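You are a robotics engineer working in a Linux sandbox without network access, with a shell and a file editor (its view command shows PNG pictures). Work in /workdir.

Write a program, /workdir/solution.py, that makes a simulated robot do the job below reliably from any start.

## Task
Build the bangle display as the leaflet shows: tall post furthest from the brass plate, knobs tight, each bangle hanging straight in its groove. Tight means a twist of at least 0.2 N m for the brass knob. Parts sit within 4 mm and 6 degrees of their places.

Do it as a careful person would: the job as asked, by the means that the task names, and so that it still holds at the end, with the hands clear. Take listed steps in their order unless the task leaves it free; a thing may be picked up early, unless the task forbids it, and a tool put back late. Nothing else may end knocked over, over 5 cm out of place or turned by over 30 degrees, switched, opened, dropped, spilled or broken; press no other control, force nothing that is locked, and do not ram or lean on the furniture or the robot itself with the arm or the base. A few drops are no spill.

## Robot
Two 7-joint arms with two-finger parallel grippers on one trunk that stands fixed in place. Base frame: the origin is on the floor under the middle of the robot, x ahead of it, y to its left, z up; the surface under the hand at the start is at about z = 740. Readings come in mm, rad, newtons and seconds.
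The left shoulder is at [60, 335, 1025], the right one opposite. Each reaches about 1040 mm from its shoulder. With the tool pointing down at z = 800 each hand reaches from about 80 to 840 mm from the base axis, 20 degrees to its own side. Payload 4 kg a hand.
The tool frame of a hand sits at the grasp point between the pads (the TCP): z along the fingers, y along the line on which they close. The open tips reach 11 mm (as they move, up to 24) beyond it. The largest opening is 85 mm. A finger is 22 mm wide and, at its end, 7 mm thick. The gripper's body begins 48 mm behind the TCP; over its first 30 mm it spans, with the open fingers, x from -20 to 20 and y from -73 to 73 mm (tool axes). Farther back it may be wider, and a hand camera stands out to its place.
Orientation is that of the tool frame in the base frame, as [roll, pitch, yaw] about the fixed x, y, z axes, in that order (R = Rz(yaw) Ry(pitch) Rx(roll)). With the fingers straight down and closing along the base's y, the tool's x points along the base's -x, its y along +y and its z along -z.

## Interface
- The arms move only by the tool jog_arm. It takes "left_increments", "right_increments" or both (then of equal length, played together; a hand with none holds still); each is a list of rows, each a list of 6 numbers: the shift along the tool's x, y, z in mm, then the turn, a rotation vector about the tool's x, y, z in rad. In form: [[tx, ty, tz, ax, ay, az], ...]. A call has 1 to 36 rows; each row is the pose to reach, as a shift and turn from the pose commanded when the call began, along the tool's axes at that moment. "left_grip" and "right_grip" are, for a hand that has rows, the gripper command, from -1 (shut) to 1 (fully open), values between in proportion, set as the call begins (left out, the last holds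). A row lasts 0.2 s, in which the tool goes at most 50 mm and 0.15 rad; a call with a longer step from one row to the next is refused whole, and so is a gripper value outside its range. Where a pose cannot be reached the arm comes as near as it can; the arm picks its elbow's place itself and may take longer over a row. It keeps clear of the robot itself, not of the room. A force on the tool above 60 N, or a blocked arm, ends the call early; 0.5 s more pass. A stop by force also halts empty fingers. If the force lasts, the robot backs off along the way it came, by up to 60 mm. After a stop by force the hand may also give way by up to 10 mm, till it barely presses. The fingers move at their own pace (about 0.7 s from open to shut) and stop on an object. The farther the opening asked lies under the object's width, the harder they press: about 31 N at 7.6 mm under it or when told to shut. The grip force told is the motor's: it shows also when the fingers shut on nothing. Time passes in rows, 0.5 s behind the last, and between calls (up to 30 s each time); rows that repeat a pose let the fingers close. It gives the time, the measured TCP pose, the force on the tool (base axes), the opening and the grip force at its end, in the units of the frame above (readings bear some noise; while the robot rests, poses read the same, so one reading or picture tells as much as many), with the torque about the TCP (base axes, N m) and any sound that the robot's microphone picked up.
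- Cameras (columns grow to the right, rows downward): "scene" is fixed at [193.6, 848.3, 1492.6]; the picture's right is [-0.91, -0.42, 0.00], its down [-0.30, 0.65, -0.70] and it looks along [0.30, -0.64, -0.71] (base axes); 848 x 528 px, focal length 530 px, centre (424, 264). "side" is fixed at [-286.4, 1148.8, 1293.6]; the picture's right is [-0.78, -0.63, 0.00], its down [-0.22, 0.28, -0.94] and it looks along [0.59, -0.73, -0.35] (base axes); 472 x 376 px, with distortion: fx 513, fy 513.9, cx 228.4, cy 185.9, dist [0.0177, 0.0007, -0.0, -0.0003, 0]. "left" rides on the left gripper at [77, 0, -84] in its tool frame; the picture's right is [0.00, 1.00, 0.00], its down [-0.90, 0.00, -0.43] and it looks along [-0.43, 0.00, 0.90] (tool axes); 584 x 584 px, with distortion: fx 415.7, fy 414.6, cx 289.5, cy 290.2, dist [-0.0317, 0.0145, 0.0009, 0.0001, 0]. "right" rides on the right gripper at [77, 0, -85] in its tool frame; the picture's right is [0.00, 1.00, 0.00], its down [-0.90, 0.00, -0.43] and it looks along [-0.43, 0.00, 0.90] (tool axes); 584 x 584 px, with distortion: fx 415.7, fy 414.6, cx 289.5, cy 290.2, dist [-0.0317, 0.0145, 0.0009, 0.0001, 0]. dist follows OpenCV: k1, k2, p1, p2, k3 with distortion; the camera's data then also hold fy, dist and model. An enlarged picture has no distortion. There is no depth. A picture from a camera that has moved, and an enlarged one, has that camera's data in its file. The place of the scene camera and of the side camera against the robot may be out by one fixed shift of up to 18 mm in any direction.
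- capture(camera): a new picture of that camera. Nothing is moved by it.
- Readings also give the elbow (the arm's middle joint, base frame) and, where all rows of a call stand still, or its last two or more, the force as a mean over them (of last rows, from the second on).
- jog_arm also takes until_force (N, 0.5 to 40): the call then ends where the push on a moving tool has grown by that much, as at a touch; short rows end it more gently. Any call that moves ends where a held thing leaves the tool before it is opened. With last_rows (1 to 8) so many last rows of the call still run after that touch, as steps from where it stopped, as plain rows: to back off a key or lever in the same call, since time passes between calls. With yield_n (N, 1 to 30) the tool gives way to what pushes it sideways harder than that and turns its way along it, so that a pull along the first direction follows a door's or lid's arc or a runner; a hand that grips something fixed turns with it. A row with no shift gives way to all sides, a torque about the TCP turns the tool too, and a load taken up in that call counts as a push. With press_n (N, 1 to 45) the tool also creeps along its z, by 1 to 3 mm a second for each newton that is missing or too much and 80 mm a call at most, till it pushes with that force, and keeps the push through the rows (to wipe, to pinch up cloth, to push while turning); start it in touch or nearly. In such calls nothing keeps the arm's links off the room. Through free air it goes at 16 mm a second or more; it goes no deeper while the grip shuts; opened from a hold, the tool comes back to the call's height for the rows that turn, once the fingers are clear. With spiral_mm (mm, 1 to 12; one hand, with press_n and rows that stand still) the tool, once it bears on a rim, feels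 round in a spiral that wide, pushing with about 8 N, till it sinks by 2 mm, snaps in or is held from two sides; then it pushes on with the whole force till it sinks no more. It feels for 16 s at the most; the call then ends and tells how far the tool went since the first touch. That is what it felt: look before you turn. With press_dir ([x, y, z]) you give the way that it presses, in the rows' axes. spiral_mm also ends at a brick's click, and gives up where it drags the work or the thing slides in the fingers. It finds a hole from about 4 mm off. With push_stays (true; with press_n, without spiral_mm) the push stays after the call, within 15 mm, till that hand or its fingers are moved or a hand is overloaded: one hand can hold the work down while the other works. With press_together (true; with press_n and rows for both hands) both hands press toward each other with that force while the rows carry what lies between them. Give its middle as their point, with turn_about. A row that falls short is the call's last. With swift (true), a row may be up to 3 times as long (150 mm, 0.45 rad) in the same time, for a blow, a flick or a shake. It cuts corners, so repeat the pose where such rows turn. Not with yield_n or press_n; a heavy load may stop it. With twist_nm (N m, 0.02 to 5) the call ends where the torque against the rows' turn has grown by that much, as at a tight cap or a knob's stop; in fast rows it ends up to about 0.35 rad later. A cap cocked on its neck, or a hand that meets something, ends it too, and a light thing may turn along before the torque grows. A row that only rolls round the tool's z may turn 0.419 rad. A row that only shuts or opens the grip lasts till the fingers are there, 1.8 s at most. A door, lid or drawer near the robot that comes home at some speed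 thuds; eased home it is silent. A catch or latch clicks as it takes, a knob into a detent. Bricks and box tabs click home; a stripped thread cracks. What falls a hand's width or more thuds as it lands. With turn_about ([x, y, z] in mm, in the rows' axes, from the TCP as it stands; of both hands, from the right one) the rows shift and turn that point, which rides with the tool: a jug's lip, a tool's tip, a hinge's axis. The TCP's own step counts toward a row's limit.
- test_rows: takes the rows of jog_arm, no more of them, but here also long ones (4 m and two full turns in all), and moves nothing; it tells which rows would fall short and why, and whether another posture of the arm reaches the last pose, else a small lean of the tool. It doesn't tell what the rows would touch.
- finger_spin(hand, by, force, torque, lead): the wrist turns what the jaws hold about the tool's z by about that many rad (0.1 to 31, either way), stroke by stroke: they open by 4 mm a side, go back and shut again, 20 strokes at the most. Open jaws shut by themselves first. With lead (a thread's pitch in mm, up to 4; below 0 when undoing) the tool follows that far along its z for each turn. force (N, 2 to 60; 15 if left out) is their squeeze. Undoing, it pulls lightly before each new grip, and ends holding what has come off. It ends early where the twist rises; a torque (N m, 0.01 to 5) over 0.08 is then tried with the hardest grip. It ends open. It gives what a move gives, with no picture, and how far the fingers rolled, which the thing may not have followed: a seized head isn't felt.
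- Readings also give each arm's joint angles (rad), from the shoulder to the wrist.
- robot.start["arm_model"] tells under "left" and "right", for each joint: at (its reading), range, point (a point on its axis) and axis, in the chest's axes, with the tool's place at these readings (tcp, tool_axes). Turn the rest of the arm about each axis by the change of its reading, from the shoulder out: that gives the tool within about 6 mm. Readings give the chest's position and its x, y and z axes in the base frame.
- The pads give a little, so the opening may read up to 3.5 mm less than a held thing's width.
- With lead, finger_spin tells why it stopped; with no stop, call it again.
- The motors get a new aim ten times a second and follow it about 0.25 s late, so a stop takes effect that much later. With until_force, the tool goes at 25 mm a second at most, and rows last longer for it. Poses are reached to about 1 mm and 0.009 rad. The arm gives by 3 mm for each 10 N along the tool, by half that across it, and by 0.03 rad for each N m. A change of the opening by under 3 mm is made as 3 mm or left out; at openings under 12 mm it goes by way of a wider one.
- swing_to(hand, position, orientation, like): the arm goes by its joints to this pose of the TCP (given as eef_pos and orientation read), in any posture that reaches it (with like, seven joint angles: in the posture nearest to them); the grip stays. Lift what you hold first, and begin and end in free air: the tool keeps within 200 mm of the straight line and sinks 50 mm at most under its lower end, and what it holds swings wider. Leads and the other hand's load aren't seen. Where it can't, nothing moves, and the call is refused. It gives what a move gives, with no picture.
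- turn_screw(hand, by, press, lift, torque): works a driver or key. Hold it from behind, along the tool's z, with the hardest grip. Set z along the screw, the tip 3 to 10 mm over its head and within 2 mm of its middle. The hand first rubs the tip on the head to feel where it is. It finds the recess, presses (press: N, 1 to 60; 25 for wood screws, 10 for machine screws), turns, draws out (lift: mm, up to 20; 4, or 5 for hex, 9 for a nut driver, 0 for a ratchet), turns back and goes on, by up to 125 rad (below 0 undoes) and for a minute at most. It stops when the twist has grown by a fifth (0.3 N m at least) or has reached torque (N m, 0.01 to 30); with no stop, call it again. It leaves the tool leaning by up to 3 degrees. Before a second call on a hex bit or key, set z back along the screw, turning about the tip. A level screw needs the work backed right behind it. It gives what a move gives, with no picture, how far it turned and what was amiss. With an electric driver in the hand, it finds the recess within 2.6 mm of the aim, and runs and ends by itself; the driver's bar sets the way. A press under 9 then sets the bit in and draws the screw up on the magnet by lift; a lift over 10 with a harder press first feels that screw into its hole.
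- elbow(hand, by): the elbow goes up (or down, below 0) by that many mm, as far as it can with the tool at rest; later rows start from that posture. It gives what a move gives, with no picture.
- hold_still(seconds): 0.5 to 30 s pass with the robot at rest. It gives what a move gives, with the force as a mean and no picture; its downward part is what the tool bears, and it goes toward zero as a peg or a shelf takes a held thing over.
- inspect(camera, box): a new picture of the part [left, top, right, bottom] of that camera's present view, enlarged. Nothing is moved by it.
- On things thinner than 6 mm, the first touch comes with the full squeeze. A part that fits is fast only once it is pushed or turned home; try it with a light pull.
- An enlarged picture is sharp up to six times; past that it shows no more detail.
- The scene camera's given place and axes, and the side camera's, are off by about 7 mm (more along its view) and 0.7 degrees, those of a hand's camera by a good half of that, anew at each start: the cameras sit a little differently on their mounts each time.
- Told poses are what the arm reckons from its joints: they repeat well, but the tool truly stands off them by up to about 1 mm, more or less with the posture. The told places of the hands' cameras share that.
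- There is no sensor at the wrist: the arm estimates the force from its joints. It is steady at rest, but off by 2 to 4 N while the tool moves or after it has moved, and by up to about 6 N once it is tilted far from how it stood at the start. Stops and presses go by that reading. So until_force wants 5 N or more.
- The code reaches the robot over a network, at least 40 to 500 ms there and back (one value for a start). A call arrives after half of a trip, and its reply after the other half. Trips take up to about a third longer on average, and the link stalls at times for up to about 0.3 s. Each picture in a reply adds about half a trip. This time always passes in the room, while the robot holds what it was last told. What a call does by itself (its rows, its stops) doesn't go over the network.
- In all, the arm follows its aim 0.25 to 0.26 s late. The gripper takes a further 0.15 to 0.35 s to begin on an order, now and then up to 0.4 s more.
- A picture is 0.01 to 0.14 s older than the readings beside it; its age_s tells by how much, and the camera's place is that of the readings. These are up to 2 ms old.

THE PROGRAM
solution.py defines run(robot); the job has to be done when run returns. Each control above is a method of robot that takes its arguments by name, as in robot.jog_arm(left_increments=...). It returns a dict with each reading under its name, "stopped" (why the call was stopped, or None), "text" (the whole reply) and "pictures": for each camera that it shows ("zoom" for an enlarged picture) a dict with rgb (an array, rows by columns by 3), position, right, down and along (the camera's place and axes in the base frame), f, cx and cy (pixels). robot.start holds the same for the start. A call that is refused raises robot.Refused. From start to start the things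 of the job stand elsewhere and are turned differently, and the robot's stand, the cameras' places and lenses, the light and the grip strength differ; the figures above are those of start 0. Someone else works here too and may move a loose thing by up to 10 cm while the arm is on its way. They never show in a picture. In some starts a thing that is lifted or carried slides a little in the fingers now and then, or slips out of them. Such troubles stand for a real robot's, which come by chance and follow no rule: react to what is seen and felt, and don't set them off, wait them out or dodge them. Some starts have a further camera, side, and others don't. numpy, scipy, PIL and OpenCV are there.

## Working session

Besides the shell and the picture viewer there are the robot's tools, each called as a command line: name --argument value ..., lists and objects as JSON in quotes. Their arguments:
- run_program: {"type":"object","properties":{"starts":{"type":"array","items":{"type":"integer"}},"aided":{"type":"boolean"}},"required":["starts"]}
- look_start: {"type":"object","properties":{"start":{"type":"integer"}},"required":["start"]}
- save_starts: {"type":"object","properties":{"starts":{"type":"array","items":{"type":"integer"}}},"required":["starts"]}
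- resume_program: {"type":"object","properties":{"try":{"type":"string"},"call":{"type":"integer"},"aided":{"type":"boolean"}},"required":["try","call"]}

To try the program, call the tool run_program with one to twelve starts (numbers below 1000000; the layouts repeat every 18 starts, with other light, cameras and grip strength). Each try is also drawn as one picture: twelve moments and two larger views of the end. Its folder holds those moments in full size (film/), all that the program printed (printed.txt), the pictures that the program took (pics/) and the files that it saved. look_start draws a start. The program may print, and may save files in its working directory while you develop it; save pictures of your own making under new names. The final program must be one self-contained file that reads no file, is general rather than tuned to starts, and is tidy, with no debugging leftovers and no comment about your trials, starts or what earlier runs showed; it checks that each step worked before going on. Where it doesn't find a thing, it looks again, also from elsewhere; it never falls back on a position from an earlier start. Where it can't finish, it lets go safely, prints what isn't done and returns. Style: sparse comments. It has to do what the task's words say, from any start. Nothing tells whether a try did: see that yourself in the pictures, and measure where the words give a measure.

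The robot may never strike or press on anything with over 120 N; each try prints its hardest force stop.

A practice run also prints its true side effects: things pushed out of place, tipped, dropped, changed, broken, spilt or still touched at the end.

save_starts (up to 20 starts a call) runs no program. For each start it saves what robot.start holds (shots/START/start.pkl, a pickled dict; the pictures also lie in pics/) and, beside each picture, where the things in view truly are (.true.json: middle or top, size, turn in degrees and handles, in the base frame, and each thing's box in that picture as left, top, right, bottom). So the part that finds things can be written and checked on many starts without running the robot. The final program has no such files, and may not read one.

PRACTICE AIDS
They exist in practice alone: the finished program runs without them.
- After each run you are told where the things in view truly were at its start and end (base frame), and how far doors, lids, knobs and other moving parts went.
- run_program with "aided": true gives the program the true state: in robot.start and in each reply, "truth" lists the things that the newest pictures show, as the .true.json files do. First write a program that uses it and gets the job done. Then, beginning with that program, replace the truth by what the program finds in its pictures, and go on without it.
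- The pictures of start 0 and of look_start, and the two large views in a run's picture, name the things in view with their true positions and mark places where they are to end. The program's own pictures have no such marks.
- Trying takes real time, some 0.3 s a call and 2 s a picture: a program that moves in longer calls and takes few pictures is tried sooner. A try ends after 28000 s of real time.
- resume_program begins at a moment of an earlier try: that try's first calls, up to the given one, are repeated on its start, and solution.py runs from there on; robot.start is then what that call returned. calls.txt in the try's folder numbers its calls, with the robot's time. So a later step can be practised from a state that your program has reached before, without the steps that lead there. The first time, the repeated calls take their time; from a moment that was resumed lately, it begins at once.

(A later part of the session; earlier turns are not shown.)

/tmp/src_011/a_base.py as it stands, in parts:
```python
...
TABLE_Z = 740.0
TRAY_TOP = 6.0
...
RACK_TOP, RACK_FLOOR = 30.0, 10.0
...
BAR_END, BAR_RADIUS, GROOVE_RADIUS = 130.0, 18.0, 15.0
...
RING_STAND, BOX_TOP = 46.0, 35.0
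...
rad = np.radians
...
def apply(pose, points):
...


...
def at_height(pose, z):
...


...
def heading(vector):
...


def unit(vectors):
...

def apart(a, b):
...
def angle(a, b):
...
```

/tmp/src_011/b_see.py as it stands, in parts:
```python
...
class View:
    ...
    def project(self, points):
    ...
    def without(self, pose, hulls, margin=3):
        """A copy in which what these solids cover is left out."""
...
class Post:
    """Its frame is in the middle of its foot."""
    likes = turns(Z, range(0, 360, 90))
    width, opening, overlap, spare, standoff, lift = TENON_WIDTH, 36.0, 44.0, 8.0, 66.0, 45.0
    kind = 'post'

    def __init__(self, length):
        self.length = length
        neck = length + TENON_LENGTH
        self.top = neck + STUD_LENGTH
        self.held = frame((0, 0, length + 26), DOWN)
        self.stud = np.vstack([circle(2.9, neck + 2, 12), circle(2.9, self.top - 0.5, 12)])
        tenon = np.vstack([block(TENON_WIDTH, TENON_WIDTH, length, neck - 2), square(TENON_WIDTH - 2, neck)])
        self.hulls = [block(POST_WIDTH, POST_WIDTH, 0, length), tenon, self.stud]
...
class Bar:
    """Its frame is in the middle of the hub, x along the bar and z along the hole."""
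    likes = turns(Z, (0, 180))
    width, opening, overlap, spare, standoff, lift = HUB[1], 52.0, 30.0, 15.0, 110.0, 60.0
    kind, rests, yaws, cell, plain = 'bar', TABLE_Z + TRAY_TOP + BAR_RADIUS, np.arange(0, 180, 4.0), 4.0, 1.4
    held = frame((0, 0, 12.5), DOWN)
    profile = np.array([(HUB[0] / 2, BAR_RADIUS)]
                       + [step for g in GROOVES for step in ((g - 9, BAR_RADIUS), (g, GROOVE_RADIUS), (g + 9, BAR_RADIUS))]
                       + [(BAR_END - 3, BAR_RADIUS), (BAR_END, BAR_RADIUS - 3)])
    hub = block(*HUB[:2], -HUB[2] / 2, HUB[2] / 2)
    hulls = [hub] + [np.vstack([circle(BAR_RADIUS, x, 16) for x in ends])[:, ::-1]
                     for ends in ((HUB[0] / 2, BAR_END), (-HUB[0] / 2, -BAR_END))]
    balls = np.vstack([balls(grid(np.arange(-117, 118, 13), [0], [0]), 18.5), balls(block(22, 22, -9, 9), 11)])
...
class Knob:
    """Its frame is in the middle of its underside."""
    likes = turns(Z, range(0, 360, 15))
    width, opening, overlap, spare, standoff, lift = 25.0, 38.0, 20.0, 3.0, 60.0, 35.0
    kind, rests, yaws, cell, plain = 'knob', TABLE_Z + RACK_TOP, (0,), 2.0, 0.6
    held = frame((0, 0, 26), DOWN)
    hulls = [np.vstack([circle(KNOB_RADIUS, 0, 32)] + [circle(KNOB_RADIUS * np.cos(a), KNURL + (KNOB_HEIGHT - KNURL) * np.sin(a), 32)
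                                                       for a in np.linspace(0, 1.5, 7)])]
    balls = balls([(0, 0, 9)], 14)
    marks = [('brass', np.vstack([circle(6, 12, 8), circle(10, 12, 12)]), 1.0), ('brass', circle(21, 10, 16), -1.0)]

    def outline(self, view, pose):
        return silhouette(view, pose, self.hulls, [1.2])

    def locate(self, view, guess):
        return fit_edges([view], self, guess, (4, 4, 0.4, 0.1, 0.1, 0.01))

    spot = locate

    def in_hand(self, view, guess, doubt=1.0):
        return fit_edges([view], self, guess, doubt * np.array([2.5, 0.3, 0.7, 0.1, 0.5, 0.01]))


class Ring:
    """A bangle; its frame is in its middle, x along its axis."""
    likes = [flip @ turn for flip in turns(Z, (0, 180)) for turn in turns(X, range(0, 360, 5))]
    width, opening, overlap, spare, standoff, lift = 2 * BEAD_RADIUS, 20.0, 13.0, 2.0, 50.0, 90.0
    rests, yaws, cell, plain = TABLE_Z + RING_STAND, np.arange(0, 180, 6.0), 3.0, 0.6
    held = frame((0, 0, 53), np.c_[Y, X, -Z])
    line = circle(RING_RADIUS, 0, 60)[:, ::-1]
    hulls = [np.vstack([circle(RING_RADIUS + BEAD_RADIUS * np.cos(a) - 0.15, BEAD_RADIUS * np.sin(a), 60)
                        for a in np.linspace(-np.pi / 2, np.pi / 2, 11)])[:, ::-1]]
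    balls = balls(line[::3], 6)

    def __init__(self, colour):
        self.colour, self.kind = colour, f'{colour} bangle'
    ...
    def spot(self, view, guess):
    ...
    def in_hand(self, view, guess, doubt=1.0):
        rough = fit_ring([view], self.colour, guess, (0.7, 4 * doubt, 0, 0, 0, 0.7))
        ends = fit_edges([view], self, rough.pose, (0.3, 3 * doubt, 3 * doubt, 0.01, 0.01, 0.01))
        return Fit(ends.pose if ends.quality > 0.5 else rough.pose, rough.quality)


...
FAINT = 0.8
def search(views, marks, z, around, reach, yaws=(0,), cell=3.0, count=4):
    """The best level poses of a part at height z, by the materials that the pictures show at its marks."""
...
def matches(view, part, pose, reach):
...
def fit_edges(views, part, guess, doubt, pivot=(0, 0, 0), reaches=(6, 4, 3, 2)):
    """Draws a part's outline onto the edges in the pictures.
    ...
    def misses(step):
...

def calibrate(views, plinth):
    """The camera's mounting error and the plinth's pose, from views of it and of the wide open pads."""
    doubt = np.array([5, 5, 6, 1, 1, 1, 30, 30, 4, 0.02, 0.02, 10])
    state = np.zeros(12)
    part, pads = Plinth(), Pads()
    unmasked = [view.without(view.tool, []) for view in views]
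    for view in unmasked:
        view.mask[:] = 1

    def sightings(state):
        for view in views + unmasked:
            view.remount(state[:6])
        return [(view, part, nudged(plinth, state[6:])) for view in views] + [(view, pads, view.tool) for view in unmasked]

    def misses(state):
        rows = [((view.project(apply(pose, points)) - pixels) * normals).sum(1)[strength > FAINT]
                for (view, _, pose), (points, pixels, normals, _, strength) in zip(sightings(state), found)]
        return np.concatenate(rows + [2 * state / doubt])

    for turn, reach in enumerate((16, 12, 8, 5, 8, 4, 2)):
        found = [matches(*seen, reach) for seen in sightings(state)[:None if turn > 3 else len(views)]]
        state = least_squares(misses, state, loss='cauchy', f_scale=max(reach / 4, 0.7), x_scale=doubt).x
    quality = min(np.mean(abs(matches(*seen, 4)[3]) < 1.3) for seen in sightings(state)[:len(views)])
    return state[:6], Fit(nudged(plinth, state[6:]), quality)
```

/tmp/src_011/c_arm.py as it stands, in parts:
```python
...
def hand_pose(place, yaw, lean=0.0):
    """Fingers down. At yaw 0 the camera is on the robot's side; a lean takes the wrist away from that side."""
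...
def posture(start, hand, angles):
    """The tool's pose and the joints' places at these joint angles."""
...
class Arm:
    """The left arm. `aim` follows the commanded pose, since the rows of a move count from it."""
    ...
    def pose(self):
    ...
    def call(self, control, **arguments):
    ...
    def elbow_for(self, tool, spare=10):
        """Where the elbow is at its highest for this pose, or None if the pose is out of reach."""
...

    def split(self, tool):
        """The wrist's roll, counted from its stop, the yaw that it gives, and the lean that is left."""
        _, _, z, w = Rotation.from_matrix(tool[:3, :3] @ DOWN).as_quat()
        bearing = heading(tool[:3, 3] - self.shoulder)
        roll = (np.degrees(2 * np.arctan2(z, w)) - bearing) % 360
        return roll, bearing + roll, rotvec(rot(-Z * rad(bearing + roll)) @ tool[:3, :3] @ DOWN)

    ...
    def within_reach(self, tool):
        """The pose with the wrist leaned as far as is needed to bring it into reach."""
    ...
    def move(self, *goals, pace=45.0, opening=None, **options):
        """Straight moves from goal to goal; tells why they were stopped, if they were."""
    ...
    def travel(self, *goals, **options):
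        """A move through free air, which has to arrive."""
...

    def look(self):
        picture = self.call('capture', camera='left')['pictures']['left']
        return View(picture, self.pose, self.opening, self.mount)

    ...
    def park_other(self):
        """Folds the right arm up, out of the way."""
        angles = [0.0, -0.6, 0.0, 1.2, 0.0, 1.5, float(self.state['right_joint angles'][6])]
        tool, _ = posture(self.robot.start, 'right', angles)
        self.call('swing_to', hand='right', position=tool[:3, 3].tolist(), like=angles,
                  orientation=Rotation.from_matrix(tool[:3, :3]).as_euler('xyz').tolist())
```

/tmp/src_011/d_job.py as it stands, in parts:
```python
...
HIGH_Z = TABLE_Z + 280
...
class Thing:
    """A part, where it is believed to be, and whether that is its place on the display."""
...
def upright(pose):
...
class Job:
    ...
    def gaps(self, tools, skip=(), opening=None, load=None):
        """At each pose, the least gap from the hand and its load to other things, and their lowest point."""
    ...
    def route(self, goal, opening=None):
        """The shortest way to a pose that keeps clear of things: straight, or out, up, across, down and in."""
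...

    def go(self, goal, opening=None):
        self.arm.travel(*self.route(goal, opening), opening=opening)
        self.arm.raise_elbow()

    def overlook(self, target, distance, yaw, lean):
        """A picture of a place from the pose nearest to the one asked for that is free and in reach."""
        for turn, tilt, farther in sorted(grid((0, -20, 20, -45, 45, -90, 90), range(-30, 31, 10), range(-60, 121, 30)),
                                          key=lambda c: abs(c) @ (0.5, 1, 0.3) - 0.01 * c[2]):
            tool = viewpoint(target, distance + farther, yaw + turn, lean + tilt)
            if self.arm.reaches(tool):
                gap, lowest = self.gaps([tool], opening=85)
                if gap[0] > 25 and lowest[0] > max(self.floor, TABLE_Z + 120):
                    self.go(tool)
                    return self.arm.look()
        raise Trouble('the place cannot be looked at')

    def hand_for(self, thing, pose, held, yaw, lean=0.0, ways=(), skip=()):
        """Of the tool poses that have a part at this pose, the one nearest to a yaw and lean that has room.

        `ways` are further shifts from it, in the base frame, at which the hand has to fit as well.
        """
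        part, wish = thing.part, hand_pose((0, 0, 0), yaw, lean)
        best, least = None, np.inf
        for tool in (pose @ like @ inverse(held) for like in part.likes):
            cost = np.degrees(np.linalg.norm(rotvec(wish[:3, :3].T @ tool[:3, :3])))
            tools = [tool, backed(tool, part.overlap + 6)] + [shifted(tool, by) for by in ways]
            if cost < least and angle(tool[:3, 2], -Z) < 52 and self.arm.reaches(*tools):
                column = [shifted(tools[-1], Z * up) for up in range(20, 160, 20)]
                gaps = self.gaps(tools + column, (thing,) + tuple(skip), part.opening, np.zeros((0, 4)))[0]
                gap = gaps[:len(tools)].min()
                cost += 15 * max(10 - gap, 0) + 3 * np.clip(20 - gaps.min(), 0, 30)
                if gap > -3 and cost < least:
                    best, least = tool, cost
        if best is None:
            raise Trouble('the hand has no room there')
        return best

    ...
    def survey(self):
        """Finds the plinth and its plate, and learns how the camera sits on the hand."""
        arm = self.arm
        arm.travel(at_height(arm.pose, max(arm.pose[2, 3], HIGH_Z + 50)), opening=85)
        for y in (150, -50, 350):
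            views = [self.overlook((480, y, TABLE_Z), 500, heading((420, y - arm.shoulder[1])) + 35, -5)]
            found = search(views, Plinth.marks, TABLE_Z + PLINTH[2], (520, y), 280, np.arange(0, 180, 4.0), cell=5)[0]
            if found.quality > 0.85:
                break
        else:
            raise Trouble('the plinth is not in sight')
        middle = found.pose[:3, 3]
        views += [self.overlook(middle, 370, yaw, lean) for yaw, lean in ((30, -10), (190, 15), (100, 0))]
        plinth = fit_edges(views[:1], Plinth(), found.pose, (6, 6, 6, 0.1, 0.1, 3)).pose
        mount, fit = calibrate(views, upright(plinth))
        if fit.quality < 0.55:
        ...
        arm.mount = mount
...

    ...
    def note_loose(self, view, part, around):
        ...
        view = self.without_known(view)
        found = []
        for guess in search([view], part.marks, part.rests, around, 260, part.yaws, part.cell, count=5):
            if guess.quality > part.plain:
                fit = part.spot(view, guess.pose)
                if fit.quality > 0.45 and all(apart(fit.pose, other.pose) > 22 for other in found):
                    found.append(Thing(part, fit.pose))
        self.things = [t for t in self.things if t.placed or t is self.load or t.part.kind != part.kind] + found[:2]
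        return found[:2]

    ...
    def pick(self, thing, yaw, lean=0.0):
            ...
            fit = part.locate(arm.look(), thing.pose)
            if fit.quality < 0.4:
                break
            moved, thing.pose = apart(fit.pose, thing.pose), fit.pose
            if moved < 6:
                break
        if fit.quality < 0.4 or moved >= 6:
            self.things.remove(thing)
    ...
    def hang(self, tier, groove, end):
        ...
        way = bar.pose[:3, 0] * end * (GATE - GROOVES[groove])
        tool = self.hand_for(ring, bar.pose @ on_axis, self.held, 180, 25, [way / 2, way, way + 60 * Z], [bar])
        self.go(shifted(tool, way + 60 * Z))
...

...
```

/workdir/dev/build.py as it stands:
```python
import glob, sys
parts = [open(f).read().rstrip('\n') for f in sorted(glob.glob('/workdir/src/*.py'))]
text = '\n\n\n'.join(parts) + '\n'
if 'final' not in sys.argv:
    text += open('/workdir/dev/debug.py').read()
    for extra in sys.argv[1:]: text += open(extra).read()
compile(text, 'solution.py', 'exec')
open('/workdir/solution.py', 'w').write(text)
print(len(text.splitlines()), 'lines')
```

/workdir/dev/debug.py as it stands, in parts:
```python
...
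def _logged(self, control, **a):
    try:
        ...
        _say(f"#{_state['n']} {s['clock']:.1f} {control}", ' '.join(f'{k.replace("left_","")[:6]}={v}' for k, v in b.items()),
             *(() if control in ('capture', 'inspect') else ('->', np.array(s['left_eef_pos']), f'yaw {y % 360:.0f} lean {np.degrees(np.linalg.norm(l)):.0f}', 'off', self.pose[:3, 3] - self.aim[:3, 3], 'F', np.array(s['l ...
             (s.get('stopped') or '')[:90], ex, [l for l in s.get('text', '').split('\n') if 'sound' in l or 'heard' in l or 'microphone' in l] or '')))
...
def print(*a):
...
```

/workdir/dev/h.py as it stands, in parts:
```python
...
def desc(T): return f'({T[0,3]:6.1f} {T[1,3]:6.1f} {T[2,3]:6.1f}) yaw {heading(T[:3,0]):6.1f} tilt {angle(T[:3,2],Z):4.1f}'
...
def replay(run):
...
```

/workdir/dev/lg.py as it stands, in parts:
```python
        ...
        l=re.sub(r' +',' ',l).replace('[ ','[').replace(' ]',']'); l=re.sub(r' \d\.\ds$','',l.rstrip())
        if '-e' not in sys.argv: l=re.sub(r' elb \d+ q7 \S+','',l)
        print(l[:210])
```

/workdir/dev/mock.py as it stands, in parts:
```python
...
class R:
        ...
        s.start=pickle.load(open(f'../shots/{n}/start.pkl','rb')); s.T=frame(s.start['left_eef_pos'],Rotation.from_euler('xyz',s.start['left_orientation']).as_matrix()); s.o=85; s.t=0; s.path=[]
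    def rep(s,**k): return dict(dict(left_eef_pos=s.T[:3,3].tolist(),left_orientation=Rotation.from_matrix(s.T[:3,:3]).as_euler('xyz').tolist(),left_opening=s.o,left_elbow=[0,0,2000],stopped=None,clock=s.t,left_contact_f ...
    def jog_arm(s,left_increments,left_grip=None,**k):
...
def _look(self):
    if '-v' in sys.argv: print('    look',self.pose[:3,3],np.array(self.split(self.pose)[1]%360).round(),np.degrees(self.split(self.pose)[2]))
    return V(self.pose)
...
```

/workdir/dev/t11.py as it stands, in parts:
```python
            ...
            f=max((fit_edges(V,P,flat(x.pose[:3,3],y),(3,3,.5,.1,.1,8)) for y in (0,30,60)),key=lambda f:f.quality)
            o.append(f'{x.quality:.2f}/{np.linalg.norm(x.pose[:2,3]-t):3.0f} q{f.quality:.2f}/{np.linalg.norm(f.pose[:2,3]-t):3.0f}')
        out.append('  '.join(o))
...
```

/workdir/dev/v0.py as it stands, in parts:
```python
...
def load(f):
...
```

View /tmp/m1.png

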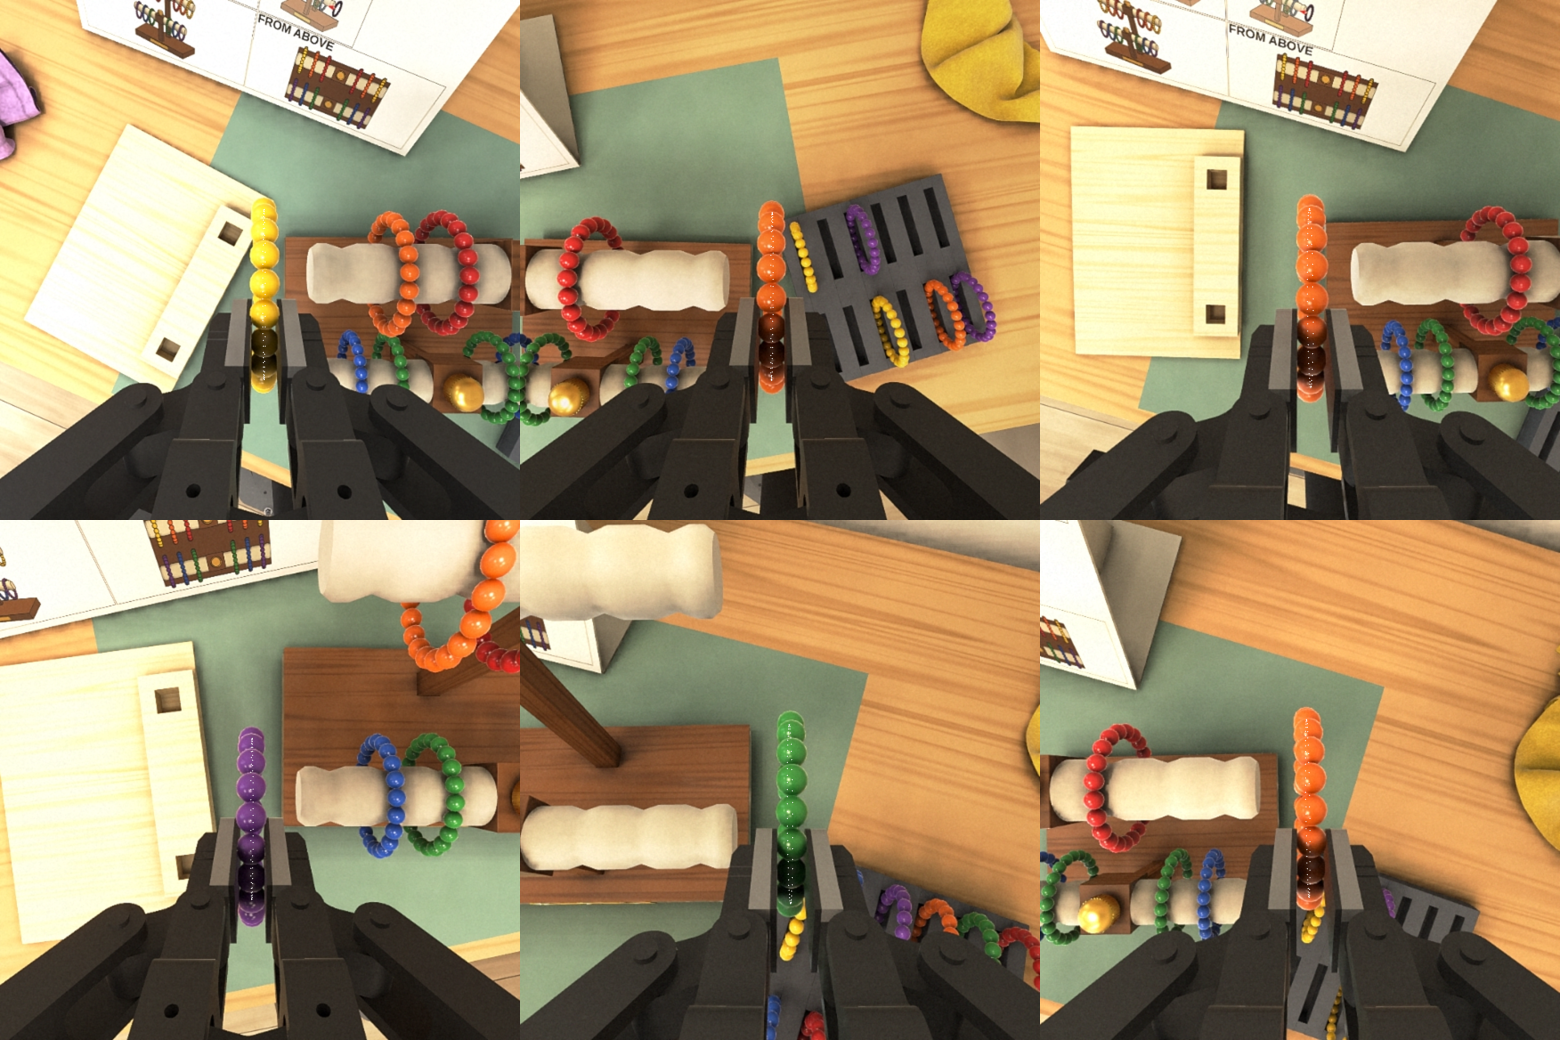

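```bash
cd /workdir/dev; cat > t14.py <<'E'
from h import *
import inspect as I, sys
src=open('../src/b_see.py').read(); src=src[src.index('def calibrate'):]
for s in (17,16,12,15,6,10,2,9):
    g=replay(f'011_start{s}'); N=sorted(g.D); cal=[n for n in N if not g.D[n]['mount'].any()]
    P=[g.D[n]['plinth'] for n in N if g.D[n]['plinth'] is not None][0]
    for zd,mz in ((4,6),(1,6),(0.3,8)):
        exec(src.replace('[5, 5, 6, 1, 1, 1, 30, 30, 4,',f'[5, 5, {mz}, 1, 1, 1, 30, 30, {zd},'))
        m,f=calibrate([g(n) for n in cal],at_height(P,770))
        # consistency: bar fits in hang views
        out={0:[],1:[]}
        for n in N:
            T=g.D[n]['things']
            if any(t[4] and 'bangle' in t[0] for t in T):
                v=g(n,m)
                for k,t in enumerate(sorted([t for t in T if t[0]=='bar' and t[3]],key=lambda t:t[2][2,3])):
                    if abs(v.tool[2,3]-t[2][2,3]-108)<20:
                        w=v
                        for o in T:
                            if 'bangle' in o[0] and o[3]: w=w.without(o[2],Ring.hulls)
                        w=w.without(v.tool@g.D[n]['held'],Ring.hulls)
                        r=fit_edges([w],Bar(),at_height(t[2],f.pose[2,3]+(107,197)[k]),(2.5,2.5,.3,.1,.3,1.5)); out[k].append(np.r_[r.pose[:3,3],heading(r.pose[:3,0])%180])
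        print(s,zd,m,f'q{f.quality:.2f}',desc(f.pose),*[np.std(out[k],0) for k in out if out[k]])
E
python3 t14.py
```

```text
17 4 [-3.   -2.63  3.97 -0.16 -0.12  0.63] q0.92 ( 527.9   98.3  774.6) yaw  -72.9 tilt  0.0 [1.87 0.46 0.03 0.17] [2.14 0.61 0.07 0.17]
17 1 [-2.98 -2.62  3.94 -0.16 -0.12  0.64] q0.92 ( 527.9   98.3  774.6) yaw  -72.9 tilt  0.0 [1.89 0.47 0.03 0.17] [2.16 0.61 0.07 0.17]
17 0.3 [-2.98 -2.62  3.94 -0.16 -0.12  0.64] q0.92 ( 527.9   98.3  774.6) yaw  -72.9 tilt  0.0 [1.9  0.47 0.03 0.17] [2.16 0.61 0.07 0.17]
16 4 [-1.52 -0.14  4.93  0.14  0.41 -0.06] q0.93 ( 504.4  152.3  771.6) yaw  -72.6 tilt  0.0 [0.59 0.25 0.09 0.07] [0.52 0.14 0.05 0.07]
16 1 [-1.52 -0.14  4.93  0.14  0.41 -0.06] q0.93 ( 504.4  152.3  771.6) yaw  -72.6 tilt  0.0 [0.59 0.25 0.09 0.07] [0.52 0.14 0.04 0.07]
16 0.3 [-1.52 -0.15  4.93  0.14  0.41 -0.06] q0.93 ( 504.4  152.3  771.6) yaw  -72.6 tilt  0.0 [0.59 0.25 0.09 0.07] [0.52 0.14 0.04 0.07]
12 4 [ 2.46 -0.54 -4.37 -0.14  0.19 -0.04] q0.85 ( 537.1  113.6  770.0) yaw -101.4 tilt  0.0 [0.61 0.22 0.05 0.12] [0.65 0.25 0.09 0.11]
12 1 [ 2.46 -0.53 -4.37 -0.14  0.19 -0.04] q0.85 ( 537.1  113.6  770.0) yaw -101.4 tilt  0.0 [0.61 0.22 0.05 0.12] [0.65 0.25 0.09 0.1 ]
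12 0.3 [ 2.46 -0.53 -4.37 -0.13  0.19 -0.04] q0.85 ( 537.1  113.6  770.0) yaw -101.4 tilt  0.0 [0.61 0.22 0.05 0.12] [0.65 0.25 0.09 0.11]
15 4 [-2.34  0.24 -4.41  0.   -0.16 -0.22] q0.95 ( 515.7  181.0  769.7) yaw  -66.7 tilt  0.0 [0.14 0.17 0.09 0.09] [0.11 0.14 0.08 0.03]
15 1 [-2.35  0.25 -4.46 -0.   -0.16 -0.22] q0.95 ( 515.7  181.0  769.8) yaw  -66.7 tilt  0.0 [0.13 0.17 0.09 0.09] [0.11 0.12 0.08 0.03]
15 0.3 [-2.35  0.28 -4.55 -0.01 -0.16 -0.22] q0.95 ( 515.7  181.0  769.9) yaw  -66.7 tilt  0.0 [0.12 0.16 0.09 0.09] [0.11 0.11 0.08 0.04]
6 4 [ 0.59 -3.24  5.01 -0.7   0.16 -0.14] q0.81 ( 618.6  161.3  770.1) yaw -105.6 tilt  0.0 [0.56 0.67 0.09 0.04] [0.68 0.11 0.08 0.04]
6 1 [ 0.59 -3.25  5.02 -0.7   0.16 -0.14] q0.81 ( 618.6  161.3  770.1) yaw -105.6 tilt  0.0 [0.57 0.67 0.09 0.04] [0.68 0.11 0.08 0.05]
6 0.3 [ 0.59 -3.27  5.05 -0.7   0.16 -0.14] q0.82 ( 618.6  161.3  770.0) yaw -105.6 tilt  0.0 [0.57 0.67 0.09 0.03] [0.69 0.11 0.08 0.05]
10 4 [-1.91 -0.11  2.57  0.17  0.34 -0.47] q0.85 ( 550.6  177.9  769.6) yaw -108.8 tilt  0.0 [0.49 0.25 0.08 0.05] [0.43 0.31 0.07 0.05]
10 1 [-1.9  -0.12  2.53  0.16  0.34 -0.46] q0.85 ( 550.6  177.9  769.7) yaw -108.8 tilt  0.0 [0.47 0.25 0.09 0.05] [0.44 0.3  0.08 0.05]
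10 0.3 [-1.9  -0.11  2.45  0.15  0.34 -0.45] q0.85 ( 550.6  177.9  769.9) yaw -108.8 tilt  0.0 [0.47 0.23 0.09 0.04] [0.42 0.27 0.08 0.05]
2 4 [ 0.49  4.61 -2.56  0.33  0.11 -0.34] q0.86 ( 527.0  121.4  770.0) yaw  -94.1 tilt  0.0 [0.39 0.15 0.2  0.08] [0.38 0.02 0.25 0.03]
2 1 [ 0.49  4.62 -2.55  0.33  0.11 -0.34] q0.86 ( 527.0  121.4  770.0) yaw  -94.1 tilt  0.0 [0.39 0.15 0.2  0.08] [0.38 0.02 0.25 0.03]
2 0.3 [ 0.48  4.62 -2.54  0.33  0.11 -0.34] q0.86 ( 527.0  121.4  770.0) yaw  -94.1 tilt  0.0 [0.4  0.15 0.2  0.08] [0.39 0.02 0.25 0.03]
9 4 [-3.58  0.37  0.15 -0.4   0.46 -0.25] q0.84 ( 488.0  208.3  770.1) yaw -104.3 tilt  0.0 [0.53 0.   0.09 0.04] [0.54 0.17 0.08 0.03]
9 1 [-3.93  1.49  0.53 -0.23  0.51 -0.09] q0.84 ( 487.9  208.3  769.7) yaw -104.5 tilt  0.0 [0.97 0.11 0.11 0.04] [0.98 0.03 0.06 0.04]
9 0.3 [-3.96  1.57  0.35 -0.23  0.52 -0.11] q0.84 ( 487.9  208.3  769.9) yaw -104.5 tilt  0.0 [0.92 0.12 0.12 0.04] [0.93 0.   0.08 0.04]
```

```bash
cd /workdir; python3 - <<'E'
s=open('src/b_see.py').read()
a=s.index("    def misses(state):\n        rows = [((view.project"); b=s.index("    quality = min(np.mean(abs(matches(*seen, 4)")
s=s[:a]+'''    def misses(state):
        miss = np.concatenate([((view.project(apply(pose, points)) - pixels) * normals).sum(1)[strength > FAINT]
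                               for (view, _, pose), (points, pixels, normals, _, strength) in zip(sightings(state), found)])
        return np.r_[np.sign(miss) * width * np.sqrt(np.log1p((miss / width) ** 2)), 2 * state / doubt]

    for turn, reach in enumerate((16, 12, 8, 5, 8, 4, 2)):
        found = [matches(*seen, reach) for seen in sightings(state)[:None if turn > 3 else len(views)]]
        width = max(reach / 4, 0.7)
        state = least_squares(misses, state, x_scale=doubt).x
'''+s[b:]
open('src/b_see.py','w').write(s)
E
cd dev; python3 t14.py
```

```text
17 4 [-3.08 -2.65  4.07 -0.15 -0.11  0.59] q0.92 ( 528.0   98.3  774.4) yaw  -72.8 tilt  0.0 [1.76 0.44 0.03 0.16] [2.02 0.59 0.06 0.17]
17 1 [-3.87 -3.47  6.17 -0.11 -0.03  0.08] q0.93 ( 528.5   98.5  771.7) yaw  -72.3 tilt  0.0 [0.49 0.17 0.06 0.04] [0.7  0.36 0.05 0.1 ]
17 0.3 [-4.63 -3.38  7.61 -0.02  0.05 -0.2 ] q0.91 ( 528.8   98.6  770.1) yaw  -72.0 tilt  0.0 [0.21 0.06 0.07 0.04] [0.15 0.2  0.07 0.08]
16 4 [-1.5  -0.13  4.91  0.14  0.41 -0.05] q0.93 ( 504.4  152.3  771.6) yaw  -72.6 tilt  0.0 [0.57 0.24 0.09 0.07] [0.5  0.14 0.04 0.07]
16 1 [-1.14 -0.36  5.53  0.16  0.36  0.14] q0.94 ( 504.5  152.3  770.8) yaw  -72.8 tilt  0.0 [0.14 0.16 0.09 0.06] [0.17 0.15 0.05 0.05]
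16 0.3 [-1.13 -0.06  5.78  0.23  0.36  0.03] q0.93 ( 504.5  152.3  770.2) yaw  -72.7 tilt  0.0 [0.36 0.15 0.06 0.05] [0.39 0.1  0.05 0.05]
12 4 [ 2.46 -0.55 -4.33 -0.14  0.19 -0.04] q0.85 ( 537.1  113.6  770.0) yaw -101.4 tilt  0.0 [0.64 0.22 0.05 0.13] [0.66 0.25 0.09 0.11]
12 1 [ 2.46 -0.55 -4.34 -0.14  0.19 -0.04] q0.85 ( 537.1  113.6  770.0) yaw -101.4 tilt  0.0 [0.64 0.22 0.05 0.13] [0.66 0.25 0.09 0.11]
12 0.3 [ 2.46 -0.53 -4.36 -0.14  0.19 -0.04] q0.85 ( 537.1  113.6  770.0) yaw -101.4 tilt  0.0 [0.64 0.22 0.05 0.13] [0.66 0.25 0.09 0.11]
15 4 [-2.31  0.22 -4.37  0.   -0.16 -0.2 ] q0.95 ( 515.7  181.0  769.6) yaw  -66.7 tilt  0.0 [0.15 0.18 0.09 0.08] [0.12 0.15 0.08 0.03]
15 1 [-2.33  0.25 -4.45 -0.   -0.16 -0.21] q0.95 ( 515.7  181.0  769.8) yaw  -66.7 tilt  0.0 [0.14 0.17 0.09 0.09] [0.11 0.13 0.08 0.03]
15 0.3 [-2.34  0.28 -4.55 -0.01 -0.16 -0.21] q0.95 ( 515.7  181.0  769.9) yaw  -66.7 tilt  0.0 [0.13 0.16 0.09 0.09] [0.12 0.11 0.07 0.04]
6 4 [ 0.6  -3.22  4.97 -0.7   0.16 -0.14] q0.81 ( 618.6  161.3  770.1) yaw -105.6 tilt  0.0 [0.56 0.67 0.09 0.04] [0.67 0.11 0.08 0.05]
6 1 [ 0.33 -2.65  5.33 -0.62  0.2  -0.06] q0.80 ( 618.5  161.3  769.8) yaw -105.7 tilt  0.0 [0.38 0.64 0.08 0.04] [0.47 0.16 0.08 0.04]
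6 0.3 [ 0.59 -3.24  5.02 -0.7   0.16 -0.14] q0.81 ( 618.6  161.3  770.0) yaw -105.6 tilt  0.0 [0.57 0.67 0.09 0.03] [0.68 0.1  0.09 0.05]
10 4 [-1.88 -0.11  2.54  0.17  0.34 -0.44] q0.85 ( 550.6  177.9  769.7) yaw -108.8 tilt  0.0 [0.43 0.24 0.08 0.05] [0.37 0.29 0.07 0.04]
10 1 [-1.87 -0.11  2.5   0.16  0.34 -0.44] q0.85 ( 550.6  177.9  769.8) yaw -108.8 tilt  0.0 [0.42 0.22 0.09 0.05] [0.38 0.28 0.08 0.05]
10 0.3 [-2.13 -1.22  2.47  0.01  0.37 -0.27] q0.85 ( 550.7  177.9  770.0) yaw -109.0 tilt  0.0 [0.14 0.14 0.09 0.03] [0.2  0.19 0.08 0.05]
2 4 [ 0.5   4.58 -2.54  0.32  0.11 -0.33] q0.86 ( 527.0  121.4  770.0) yaw  -94.1 tilt  0.0 [0.36 0.16 0.2  0.08] [0.35 0.03 0.25 0.03]
2 1 [ 0.5   4.58 -2.53  0.33  0.11 -0.33] q0.86 ( 527.0  121.4  770.0) yaw  -94.1 tilt  0.0 [0.36 0.15 0.2  0.08] [0.35 0.03 0.25 0.03]
2 0.3 [ 0.49  4.58 -2.52  0.33  0.11 -0.33] q0.86 ( 527.0  121.4  770.0) yaw  -94.1 tilt  0.0 [0.37 0.15 0.2  0.08] [0.36 0.02 0.25 0.03]
9 4 [-3.57  0.35  0.19 -0.4   0.46 -0.25] q0.84 ( 488.0  208.3  770.0) yaw -104.4 tilt  0.0 [0.55 0.   0.09 0.04] [0.55 0.17 0.07 0.03]
9 1 [-3.89  1.51  0.48 -0.23  0.5  -0.06] q0.84 ( 487.9  208.3  769.7) yaw -104.5 tilt  0.0 [1.04 0.14 0.1  0.04] [1.04 0.01 0.06 0.04]
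9 0.3 [-3.54  0.34  0.17 -0.4   0.46 -0.24] q0.84 ( 488.0  208.3  770.0) yaw -104.4 tilt  0.0 [0.57 0.   0.09 0.04] [0.58 0.18 0.07 0.03]
```

```bash
cd /workdir; python3 - <<'E'
s=open('src/b_see.py').read()
s=s.replace("[5, 5, 6, 1, 1, 1, 30, 30, 4, 0.02, 0.02, 10]","[5, 5, 8, 1, 1, 1, 30, 30, 0.4, 0.02, 0.02, 10]")
s=s.replace("ends = fit_edges([view], self, rough.pose, (0.3, 3 * doubt, 3 * doubt, 0.01, 0.01, 0.01))","ends = fit_edges([view], self, rough.pose, (0.3, 3 * doubt, 0.7 * doubt, 0.01, 0.01, 0.01))")
s=s.replace("    kind = 'post'\n","    kind, sure = 'post', 0.45\n")
s=s.replace("kind, rests, yaws, cell, plain = 'bar', TABLE_Z + TRAY_TOP + BAR_RADIUS, np.arange(0, 180, 4.0), 4.0, 1.4","kind, rests, yaws, cell, plain, sure = 'bar', TABLE_Z + TRAY_TOP + BAR_RADIUS, np.arange(0, 180, 4.0), 4.0, 1.4, 0.45")
s=s.replace("kind, rests, yaws, cell, plain = 'knob', TABLE_Z + RACK_TOP, (0,), 2.0, 0.6","kind, rests, yaws, cell, plain, sure = 'knob', TABLE_Z + RACK_TOP, (0,), 2.0, 0.6, 0.45")
s=s.replace("rests, yaws, cell, plain = TABLE_Z + RING_STAND, np.arange(0, 180, 6.0), 3.0, 0.6","rests, yaws, cell, plain, sure = TABLE_Z + RING_STAND, np.arange(0, 180, 6.0), 3.0, 0.55, 0.68")
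open('src/b_see.py','w').write(s)

s=open('src/c_arm.py').read()
s=s.replace('''    def split(self, tool):''','''    def bend(self, tool):
        """How far the wrist is from straight, where its joints would wind up."""
        return angle(apply(tool, (0, 0, -self.links[2])) - self.elbow_for(tool), tool[:3, 2])

    def split(self, tool):''')
s=s.replace('''    def look(self):''','''    def wound_up(self):
        return max(abs(self.state['left_joint angles'][joint]) for joint in (2, 4)) > 2.0

    def swing(self, hand, tool, angles):
        self.call('swing_to', hand=hand, position=tool[:3, 3].tolist(), like=angles,
                  orientation=Rotation.from_matrix(tool[:3, :3]).as_euler('xyz').tolist())

    def unwind(self, tool):
        """Swings to a pose in free air, with the elbow up and the forearm untwisted."""
        angles = [rad(heading(tool[:3, 3] - self.shoulder)), 0.3, 0.0, 1.4, 0.0, 1.4, rad(180 - self.split(tool)[0])]
        self.swing('left', tool, angles)
        self.aim = self.pose

    def look(self):''')
s=s.replace('''        tool, _ = posture(self.robot.start, 'right', angles)
        self.call('swing_to', hand='right', position=tool[:3, 3].tolist(), like=angles,
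                  orientation=Rotation.from_matrix(tool[:3, :3]).as_euler('xyz').tolist())''','''        self.swing('right', posture(self.robot.start, 'right', angles)[0], angles)''')
open('src/c_arm.py','w').write(s)

s=open('src/d_job.py').read()
s=s.replace("mount, fit = calibrate(views, upright(plinth))","mount, fit = calibrate(views, at_height(upright(plinth), middle[2]))")
s=s.replace('''        found = []
        for guess in search([view], part.marks, part.rests, around, 260, part.yaws, part.cell, count=5):
            if guess.quality > part.plain:
                fit = part.spot(view, guess.pose)
                if fit.quality > 0.45 and all(apart(fit.pose, other.pose) > 22 for other in found):
                    found.append(Thing(part, fit.pose))
''','''        guesses = search([view], part.marks, part.rests, around, 260, part.yaws, part.cell, count=5)
        found = []
        for fit in sorted((part.spot(view, g.pose) for g in guesses if g.quality > part.plain), key=lambda fit: -fit.quality):
            if fit.quality > part.sure and all(apart(fit.pose, other.pose) > 22 for other in found):
                found.append(Thing(part, fit.pose))
''')
s=s.replace('''            if fit.quality < 0.4:
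                break
            moved, thing.pose''','''            if fit.quality < part.sure - 0.05:
                break
            moved, thing.pose''').replace("if fit.quality < 0.4 or moved >= 6:","if fit.quality < part.sure - 0.05 or moved >= 6:")
s=s.replace("cost += 15 * max(10 - gap, 0) + 3 * np.clip(20 - gaps.min(), 0, 30)","cost += 15 * max(10 - gap, 0) + 3 * np.clip(20 - gaps.min(), 0, 30) + 3 * max(30 - min(map(self.arm.bend, tools)), 0)")
s=s.replace("self.held, 180, 25, [way / 2, way, way + 60 * Z], [bar])","self.held, 180, 15, [way / 2, way, way + 60 * Z],\n                             [bar, self.posts[tier], self.knobs[tier]])")
s=s.replace('''    def go(self, goal, opening=None):
        self.arm.travel(*self.route(goal, opening), opening=opening)
''','''    def go(self, goal, opening=None):
        if self.arm.wound_up():
            self.unwind()
        self.arm.travel(*self.route(goal, opening), opening=opening)
''')
s=s.replace('''    def overlook(self''','''    def unwind(self):
        arm = self.arm
        arm.move(arm.within_reach(at_height(arm.pose, max(arm.pose[2, 3], HIGH_Z + 120))))
        place = arm.shoulder + 380 * unit((arm.pose[:3, 3] - arm.shoulder) * (1, 1, 0))
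        arm.unwind(at_height(hand_pose(place, heading(place - arm.shoulder) + 180), HIGH_Z + 140))

    def overlook(self''')
open('src/d_job.py','w').write(s)
s=open('dev/debug.py').read()
s=s.replace("'q7', s['left_joint angles'][6],","'q', ','.join(f'{q:.1f}' for q in s['left_joint angles']),")
open('dev/debug.py','w').write(s)
s=open('dev/lg.py').read()
s=s.replace(r"elb \d+ q7 \S+",r"elb \d+ q7? \S+")
open('dev/lg.py','w').write(s)
s=open('dev/mock.py').read()
s=s.replace("left_elbow=[0,0,2000],","left_elbow=[0,0,2000],**{'left_joint angles':[0]*7},")
s=s.replace("np.degrees(self.split(self.pose)[2]))","np.degrees(self.split(self.pose)[2]),'bend',round(self.bend(self.pose)),J.load and J.load.part.kind)")
open('dev/mock.py','w').write(s)
E
cd dev; python3 - <<'E'
import pickle,numpy as np
s=pickle.load(open('../shots/0/start.pkl','rb')); m=s['arm_model']['left']; print({k:np.round(v,2).tolist() for k,v in m.items()})
E
python3 mock.py 2 -v | grep bangle; python3 mock.py 0 -v | grep bangle;  python3 mock.py 6 -v | grep bangle
```

```text
    look [455.4 -31.3 988.2] 176.0 [-0. 15.  0.] bend 58 green bangle
    look [477.5 283.9 988.2] 176.0 [-0. 15.  0.] bend 46 green bangle
    look [ 551.2  -38.  1078.2] 176.0 [ 0. 15. -0.] bend 79 red bangle
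    look [ 573.2  277.2 1078.2] 176.0 [ 0. 15. -0.] bend 66 red bangle
    look [455.4 -31.3 988.2] 176.0 [ 0. 15. -0.] bend 58 blue bangle
    look [477.5 283.9 988.2] 176.0 [ 0. 15. -0.] bend 46 blue bangle
    look [ 551.2  -38.  1078.2] 176.0 [ 0. 15. -0.] bend 79 orange bangle
    look [ 573.2  277.2 1078.2] 176.0 [ 0. 15. -0.] bend 66 orange bangle
    look [455.4 -31.3 988.2] 176.0 [ 0. 15. -0.] bend 58 purple bangle
    look [477.5 283.9 988.2] 176.0 [ 0. 15. -0.] bend 46 purple bangle
    look [ 551.2  -38.  1078.2] 176.0 [ 0. 15. -0.] bend 79 yellow bangle
    look [ 573.2  277.2 1078.2] 176.0 [ 0. 15. -0.] bend 66 yellow bangle
    look [452.   13.4 988.2] 202.0 [ 0. 15. -0.] bend 64 green bangle
    look [333.6 306.4 988.2] 202.0 [ 0. 15. -0.] bend 50 green bangle
    look [ 541.    49.3 1078.2] 202.0 [ 0. 15. -0.] bend 79 red bangle
    look [ 422.6  342.3 1078.2] 202.0 [ 0. 15. -0.] bend 64 red bangle
    look [456.1  15.1 989.2] 202.0 [ 0. 10. -0.] bend 67 blue bangle
    look [337.8 308.1 989.2] 202.0 [ 0. 10. -0.] bend 54 blue bangle
    look [ 545.2   51.  1079.2] 202.0 [ 0. 10. -0.] bend 84 orange bangle
    look [ 426.8  344.  1079.2] 202.0 [ 0. 10. -0.] bend 70 orange bangle
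    look [456.1  15.1 989.2] 202.0 [ 0. 10. -0.] bend 67 purple bangle
    look [337.8 308.1 989.2] 202.0 [ 0. 10. -0.] bend 54 purple bangle
    look [ 545.2   51.  1079.2] 202.0 [ 0. 10. -0.] bend 84 yellow bangle
    look [ 426.8  344.  1079.2] 202.0 [ 0. 10. -0.] bend 70 yellow bangle
    look [517.1  26.1 988.2] 164.0 [ 0. 15. -0.] bend 55 green bangle
    look [604.2 329.9 988.2] 164.0 [ 0. 15. -0.] bend 54 green bangle
    look [ 609.4   -0.3 1078.2] 164.0 [ 0. 15. -0.] bend 79 red bangle
    look [ 696.5  303.4 1078.2] 164.0 [ 0. 15.  0.] bend 77 red bangle
    look [521.5  24.9 989.2] 164.0 [ 0. 10.  0.] bend 63 blue bangle
    look [608.6 328.6 989.2] 164.0 [ 0. 10.  0.] bend 62 blue bangle
    look [ 613.7   -1.6 1079.2] 164.0 [ 0. 10. -0.] bend 90 orange bangle
    look [ 700.8  302.2 1079.2] 164.0 [ 0. 10. -0.] bend 88 orange bangle
    look [521.5  24.9 989.2] 164.0 [ 0. 10. -0.] bend 63 purple bangle
    look [608.6 328.6 989.2] 164.0 [ 0. 10. -0.] bend 62 purple bangle
    look [ 613.7   -1.6 1079.2] 164.0 [ 0. 10. -0.] bend 90 yellow bangle
    look [ 700.8  302.2 1079.2] 164.0 [-0. 10. -0.] bend 88 yellow bangleTraceback (most recent call last):
  File "<stdin>", line 2, in <module>
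    return _wrapfunc(a, 'round', decimals=decimals, out=out)
    return _wrapit(obj, method, *args, **kwds)
    result = getattr(arr, method)(*args, **kwds)
numpy._core._exceptions._UFuncOutputCastingError: Cannot cast ufunc 'multiply' output from dtype('float64') to dtype('bool') with casting rule 'same_kind'
```

```bash
cd /workdir/dev; python3 - <<'E'
import pickle,numpy as np,re
s=pickle.load(open('../shots/0/start.pkl','rb')); m=s['arm_model']['left']; print({k:(np.round(np.array(v,float),2).tolist()) for k,v in m.items()})
for r in (2,6,10):
    out=[];last=None
    for l in open(f'../runs/011_start{r}/log.txt'):
        m=re.search(r'^#(\d+) \S+ (\w+).*-> \[ *(\S+) +(\S+) +(\S+) *\] yaw (\d+) lean (\d+).* elb (\d+) q7 (\S+)',l)
        if m:
            x,y,z,yaw,lean,e,q=map(float,m.groups()[2:]); b=np.degrees(np.arctan2(y-335,x-60)); d=(np.degrees(q)-(180+b-yaw)+180)%360-180
            if last is None or abs(d-last)>25: out.append(f'#{m[1]}{m[2][:3]} ({x:.0f},{y:.0f},{z:.0f}) l{lean:.0f} e{e:.0f} d{d:.0f}'); last=d
    print(r,'; '.join(out))
E
```

```text
{'at': [-0.07, 0.27, -0.64, 1.44, 0.16, 1.49, 2.58], 'range': [[-3.05, 3.05], [-2.2, 2.2], [-3.05, 3.05], [0.03, 2.53], [-3.05, 3.05], [-2.04, 2.04], [-3.05, 3.05]], 'point': [[60.0, 330.0, -128.4], [59.6, 335.4, 0.0], [114.8, 345.4, 202.9], [167.0, 343.8, 406.8], [339.0, 227.0, 390.3], [428.0, 170.3, 381.4], [427.7, 169.9, 214.0]], 'axis': [[0.0, 0.0, -1.0], [-0.07, 1.0, 0.0], [0.26, 0.02, 0.96], [0.52, 0.84, -0.16], [0.84, -0.53, -0.08], [0.54, 0.84, -0.0], [-0.0, -0.0, -1.0]], 'slides': [0.0, 0.0, 0.0, 0.0, 0.0, 0.0, 0.0], 'tcp': [427.6, 169.6, 71.9], 'tool_axes': [[-1.0, -0.0, 0.0], [-0.0, 1.0, -0.0], [-0.0, -0.0, -1.0]]}
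2 #1swi (434,152,1054) l0 e1428 d-6; #118jog (478,126,926) l0 e1264 d-47; #120jog (478,125,925) l0 e1284 d46; #122jog (479,126,924) l0 e1262 d-47; #124jog (478,125,924) l0 e1283 d47; #126jog (478,126,923) l0 e1260 d-48; #128jog (478,125,922) l0 e1283 d47; #131jog (479,126,924) l0 e1261 d-47; #133jog (479,126,924) l0 e1284 d47; #135jog (478,126,923) l0 e1254 d-49; #137jog (478,126,923) l0 e1271 d49; #139jog (478,126,922) l0 e1257 d-47; #141jog (478,126,921) l0 e1282 d47; #143jog (478,126,920) l0 e1277 d-45; #146jog (478,126,922) l0 e1378 d-20; #187jog (574,117,1015) l0 e1314 d27; #189jog (574,118,1014) l0 e1299 d-28; #191jog (574,117,1014) l0 e1315 d27; #195jog (574,119,1015) l0 e1305 d-27; #197jog (574,118,1014) l0 e1307 d29; #199jog (573,119,1013) l0 e1304 d-27; #201jog (574,118,1013) l0 e1306 d30; #203jog (573,118,1012) l0 e1304 d-27; #205jog (573,118,1012) l0 e1307 d29; #207jog (573,118,1010) l0 e1299 d-28; #209jog (573,117,1010) l0 e1319 d26; #215jog (574,118,1012) l0 e1311 d-25; #240jog (360,-151,844) l35 e1333 d-51; #260jog (462,286,982) l30 e1445 d-4; #325jog (465,284,986) l26 e1437 d-30; #328jog (461,204,927) l26 e1426 d-56
6 #1swi (527,130,1029) l0 e1374 d-17; #102jog (587,146,946) l0 e1350 d12; #119jog (573,174,926) l0 e1259 d-37; #121jog (572,174,925) l0 e1268 d39; #123jog (573,174,924) l0 e1275 d-35; #125jog (572,174,924) l0 e1279 d37; #127jog (573,174,922) l0 e1268 d-36; #129jog (573,174,922) l0 e1261 d39; #132jog (572,174,923) l0 e1262 d-37; #134jog (572,174,923) l0 e1279 d37; #136jog (572,174,922) l0 e1268 d-36; #138jog (572,173,921) l0 e1262 d39; #142jog (572,174,922) l0 e1256 d-38; #144jog (572,173,921) l0 e1269 d38; #146jog (573,174,920) l0 e1266 d-36; #151jog (572,174,922) l0 e1359 d-7; #228jog (473,-131,871) l35 e1329 d-37; #237jog (493,32,974) l45 e1419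 d-79; #245jog (601,-166,884) l20 e1251 d-5; #251jog (580,337,974) l45 e1430 d97; #254jog (550,226,917) l45 e1415 d144; #268jog (586,5,1006) l46 e1412 d117; #276jog (534,-140,1008) l30 e1348 d152; #296jog (492,-39,879) l25 e1346 d126; #318elb (595,331,985) l25 e1392 d156; #370jog (508,26,926) l25 e1377 d128; #388elb (598,330,987) l20 e1384 d156; #410jog (491,-104,879) l25 e1315 d130; #418elb (686,305,1075) l25 e1367 d161
10 #1swi (433,154,1085) l0 e1429 d-8; #116jog (506,195,926) l0 e1245 d-49; #118jog (506,194,925) l0 e1267 d49; #120jog (507,194,924) l0 e1271 d-45; #122jog (506,194,923) l0 e1286 d46; #125jog (506,195,925) l0 e1251 d-48; #127jog (505,194,924) l0 e1280 d47; #129jog (506,194,923) l0 e1263 d-47; #131jog (505,194,922) l0 e1273 d48; #134jog (506,194,923) l0 e1283 d-43; #136jog (506,193,922) l0 e1287 d46; #139jog (506,195,922) l0 e1276 d-45; #141jog (505,194,921) l0 e1274 d48; #143jog (506,195,921) l0 e1273 d-46; #146jog (505,194,922) l0 e1378 d-19; #171jog (596,163,1015) l0 e1319 d25; #173jog (596,163,1014) l0 e1316 d-23; #175jog (596,163,1014) l0 e1315 d26; #177jog (596,163,1013) l0 e1303 d-26; #179jog (596,162,1012) l0 e1308 d28; #183jog (596,163,1014) l0 e1308 d-25; #185jog (596,162,1013) l0 e1320 d26; #187jog (596,163,1012) l0 e1315 d-23; #189jog (596,163,1012) l0 e1315 d27; #191jog (596,163,1011) l0 e1298 d-27; #193jog (596,162,1010) l0 e1318 d26; #195jog (596,163,1009) l0 e1310 d-24; #206jog (377,-141,871) l35 e1344 d-51; #216jog (462,161,924) l35 e1435 d-78; #219jog (434,171,951) l35 e1443 d-48; #228jog (527,354,978) l35 e1438 d50; #232jog (492,246,925) l35 e1433 d78; #237jog (496,-199,880) l25 e1285 d-11; #243jog (507,26,1062) l45 e1440 d-37; #264jog (611,324,1063) l45 e1436 d43; #272jog (477,-72,871) l35 e1329 d-21; #295jog (541,349,988) l20 e1430 d24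; #319jog (399,-170,883) l20 e1319 d-3; #356jog (537,351,986) l25 e1433 d34; #379jog (389,-110,880) l25 e1323 d5; #390jog (625,317,1015) l26 e1406 d35
```

```bash
cd /workdir; sed -i 's/angles = \[rad(heading(tool\[:3, 3\] - self.shoulder)), 0.3/angles = [-rad(heading(tool[:3, 3] - self.shoulder)), 0.3/' src/c_arm.py; cd dev; python3 mock.py | grep -v robot | tr '\n' ' '; cd ..; python3 dev/build.py
```

```text
0 The display is built. 1 The display is built. 2 The display is built. 3 The display is built. 4 The display is built. 5 The display is built. 6 The display is built. 7 The display is built. 8 The display is built. 9 The display is built. 10 The display is built. 11 The display is built. 12 The display is built. 13 The display is built. 14 The display is built. 15 The display is built. 16 The display is built. 17 The display is built. 1500 lines
```

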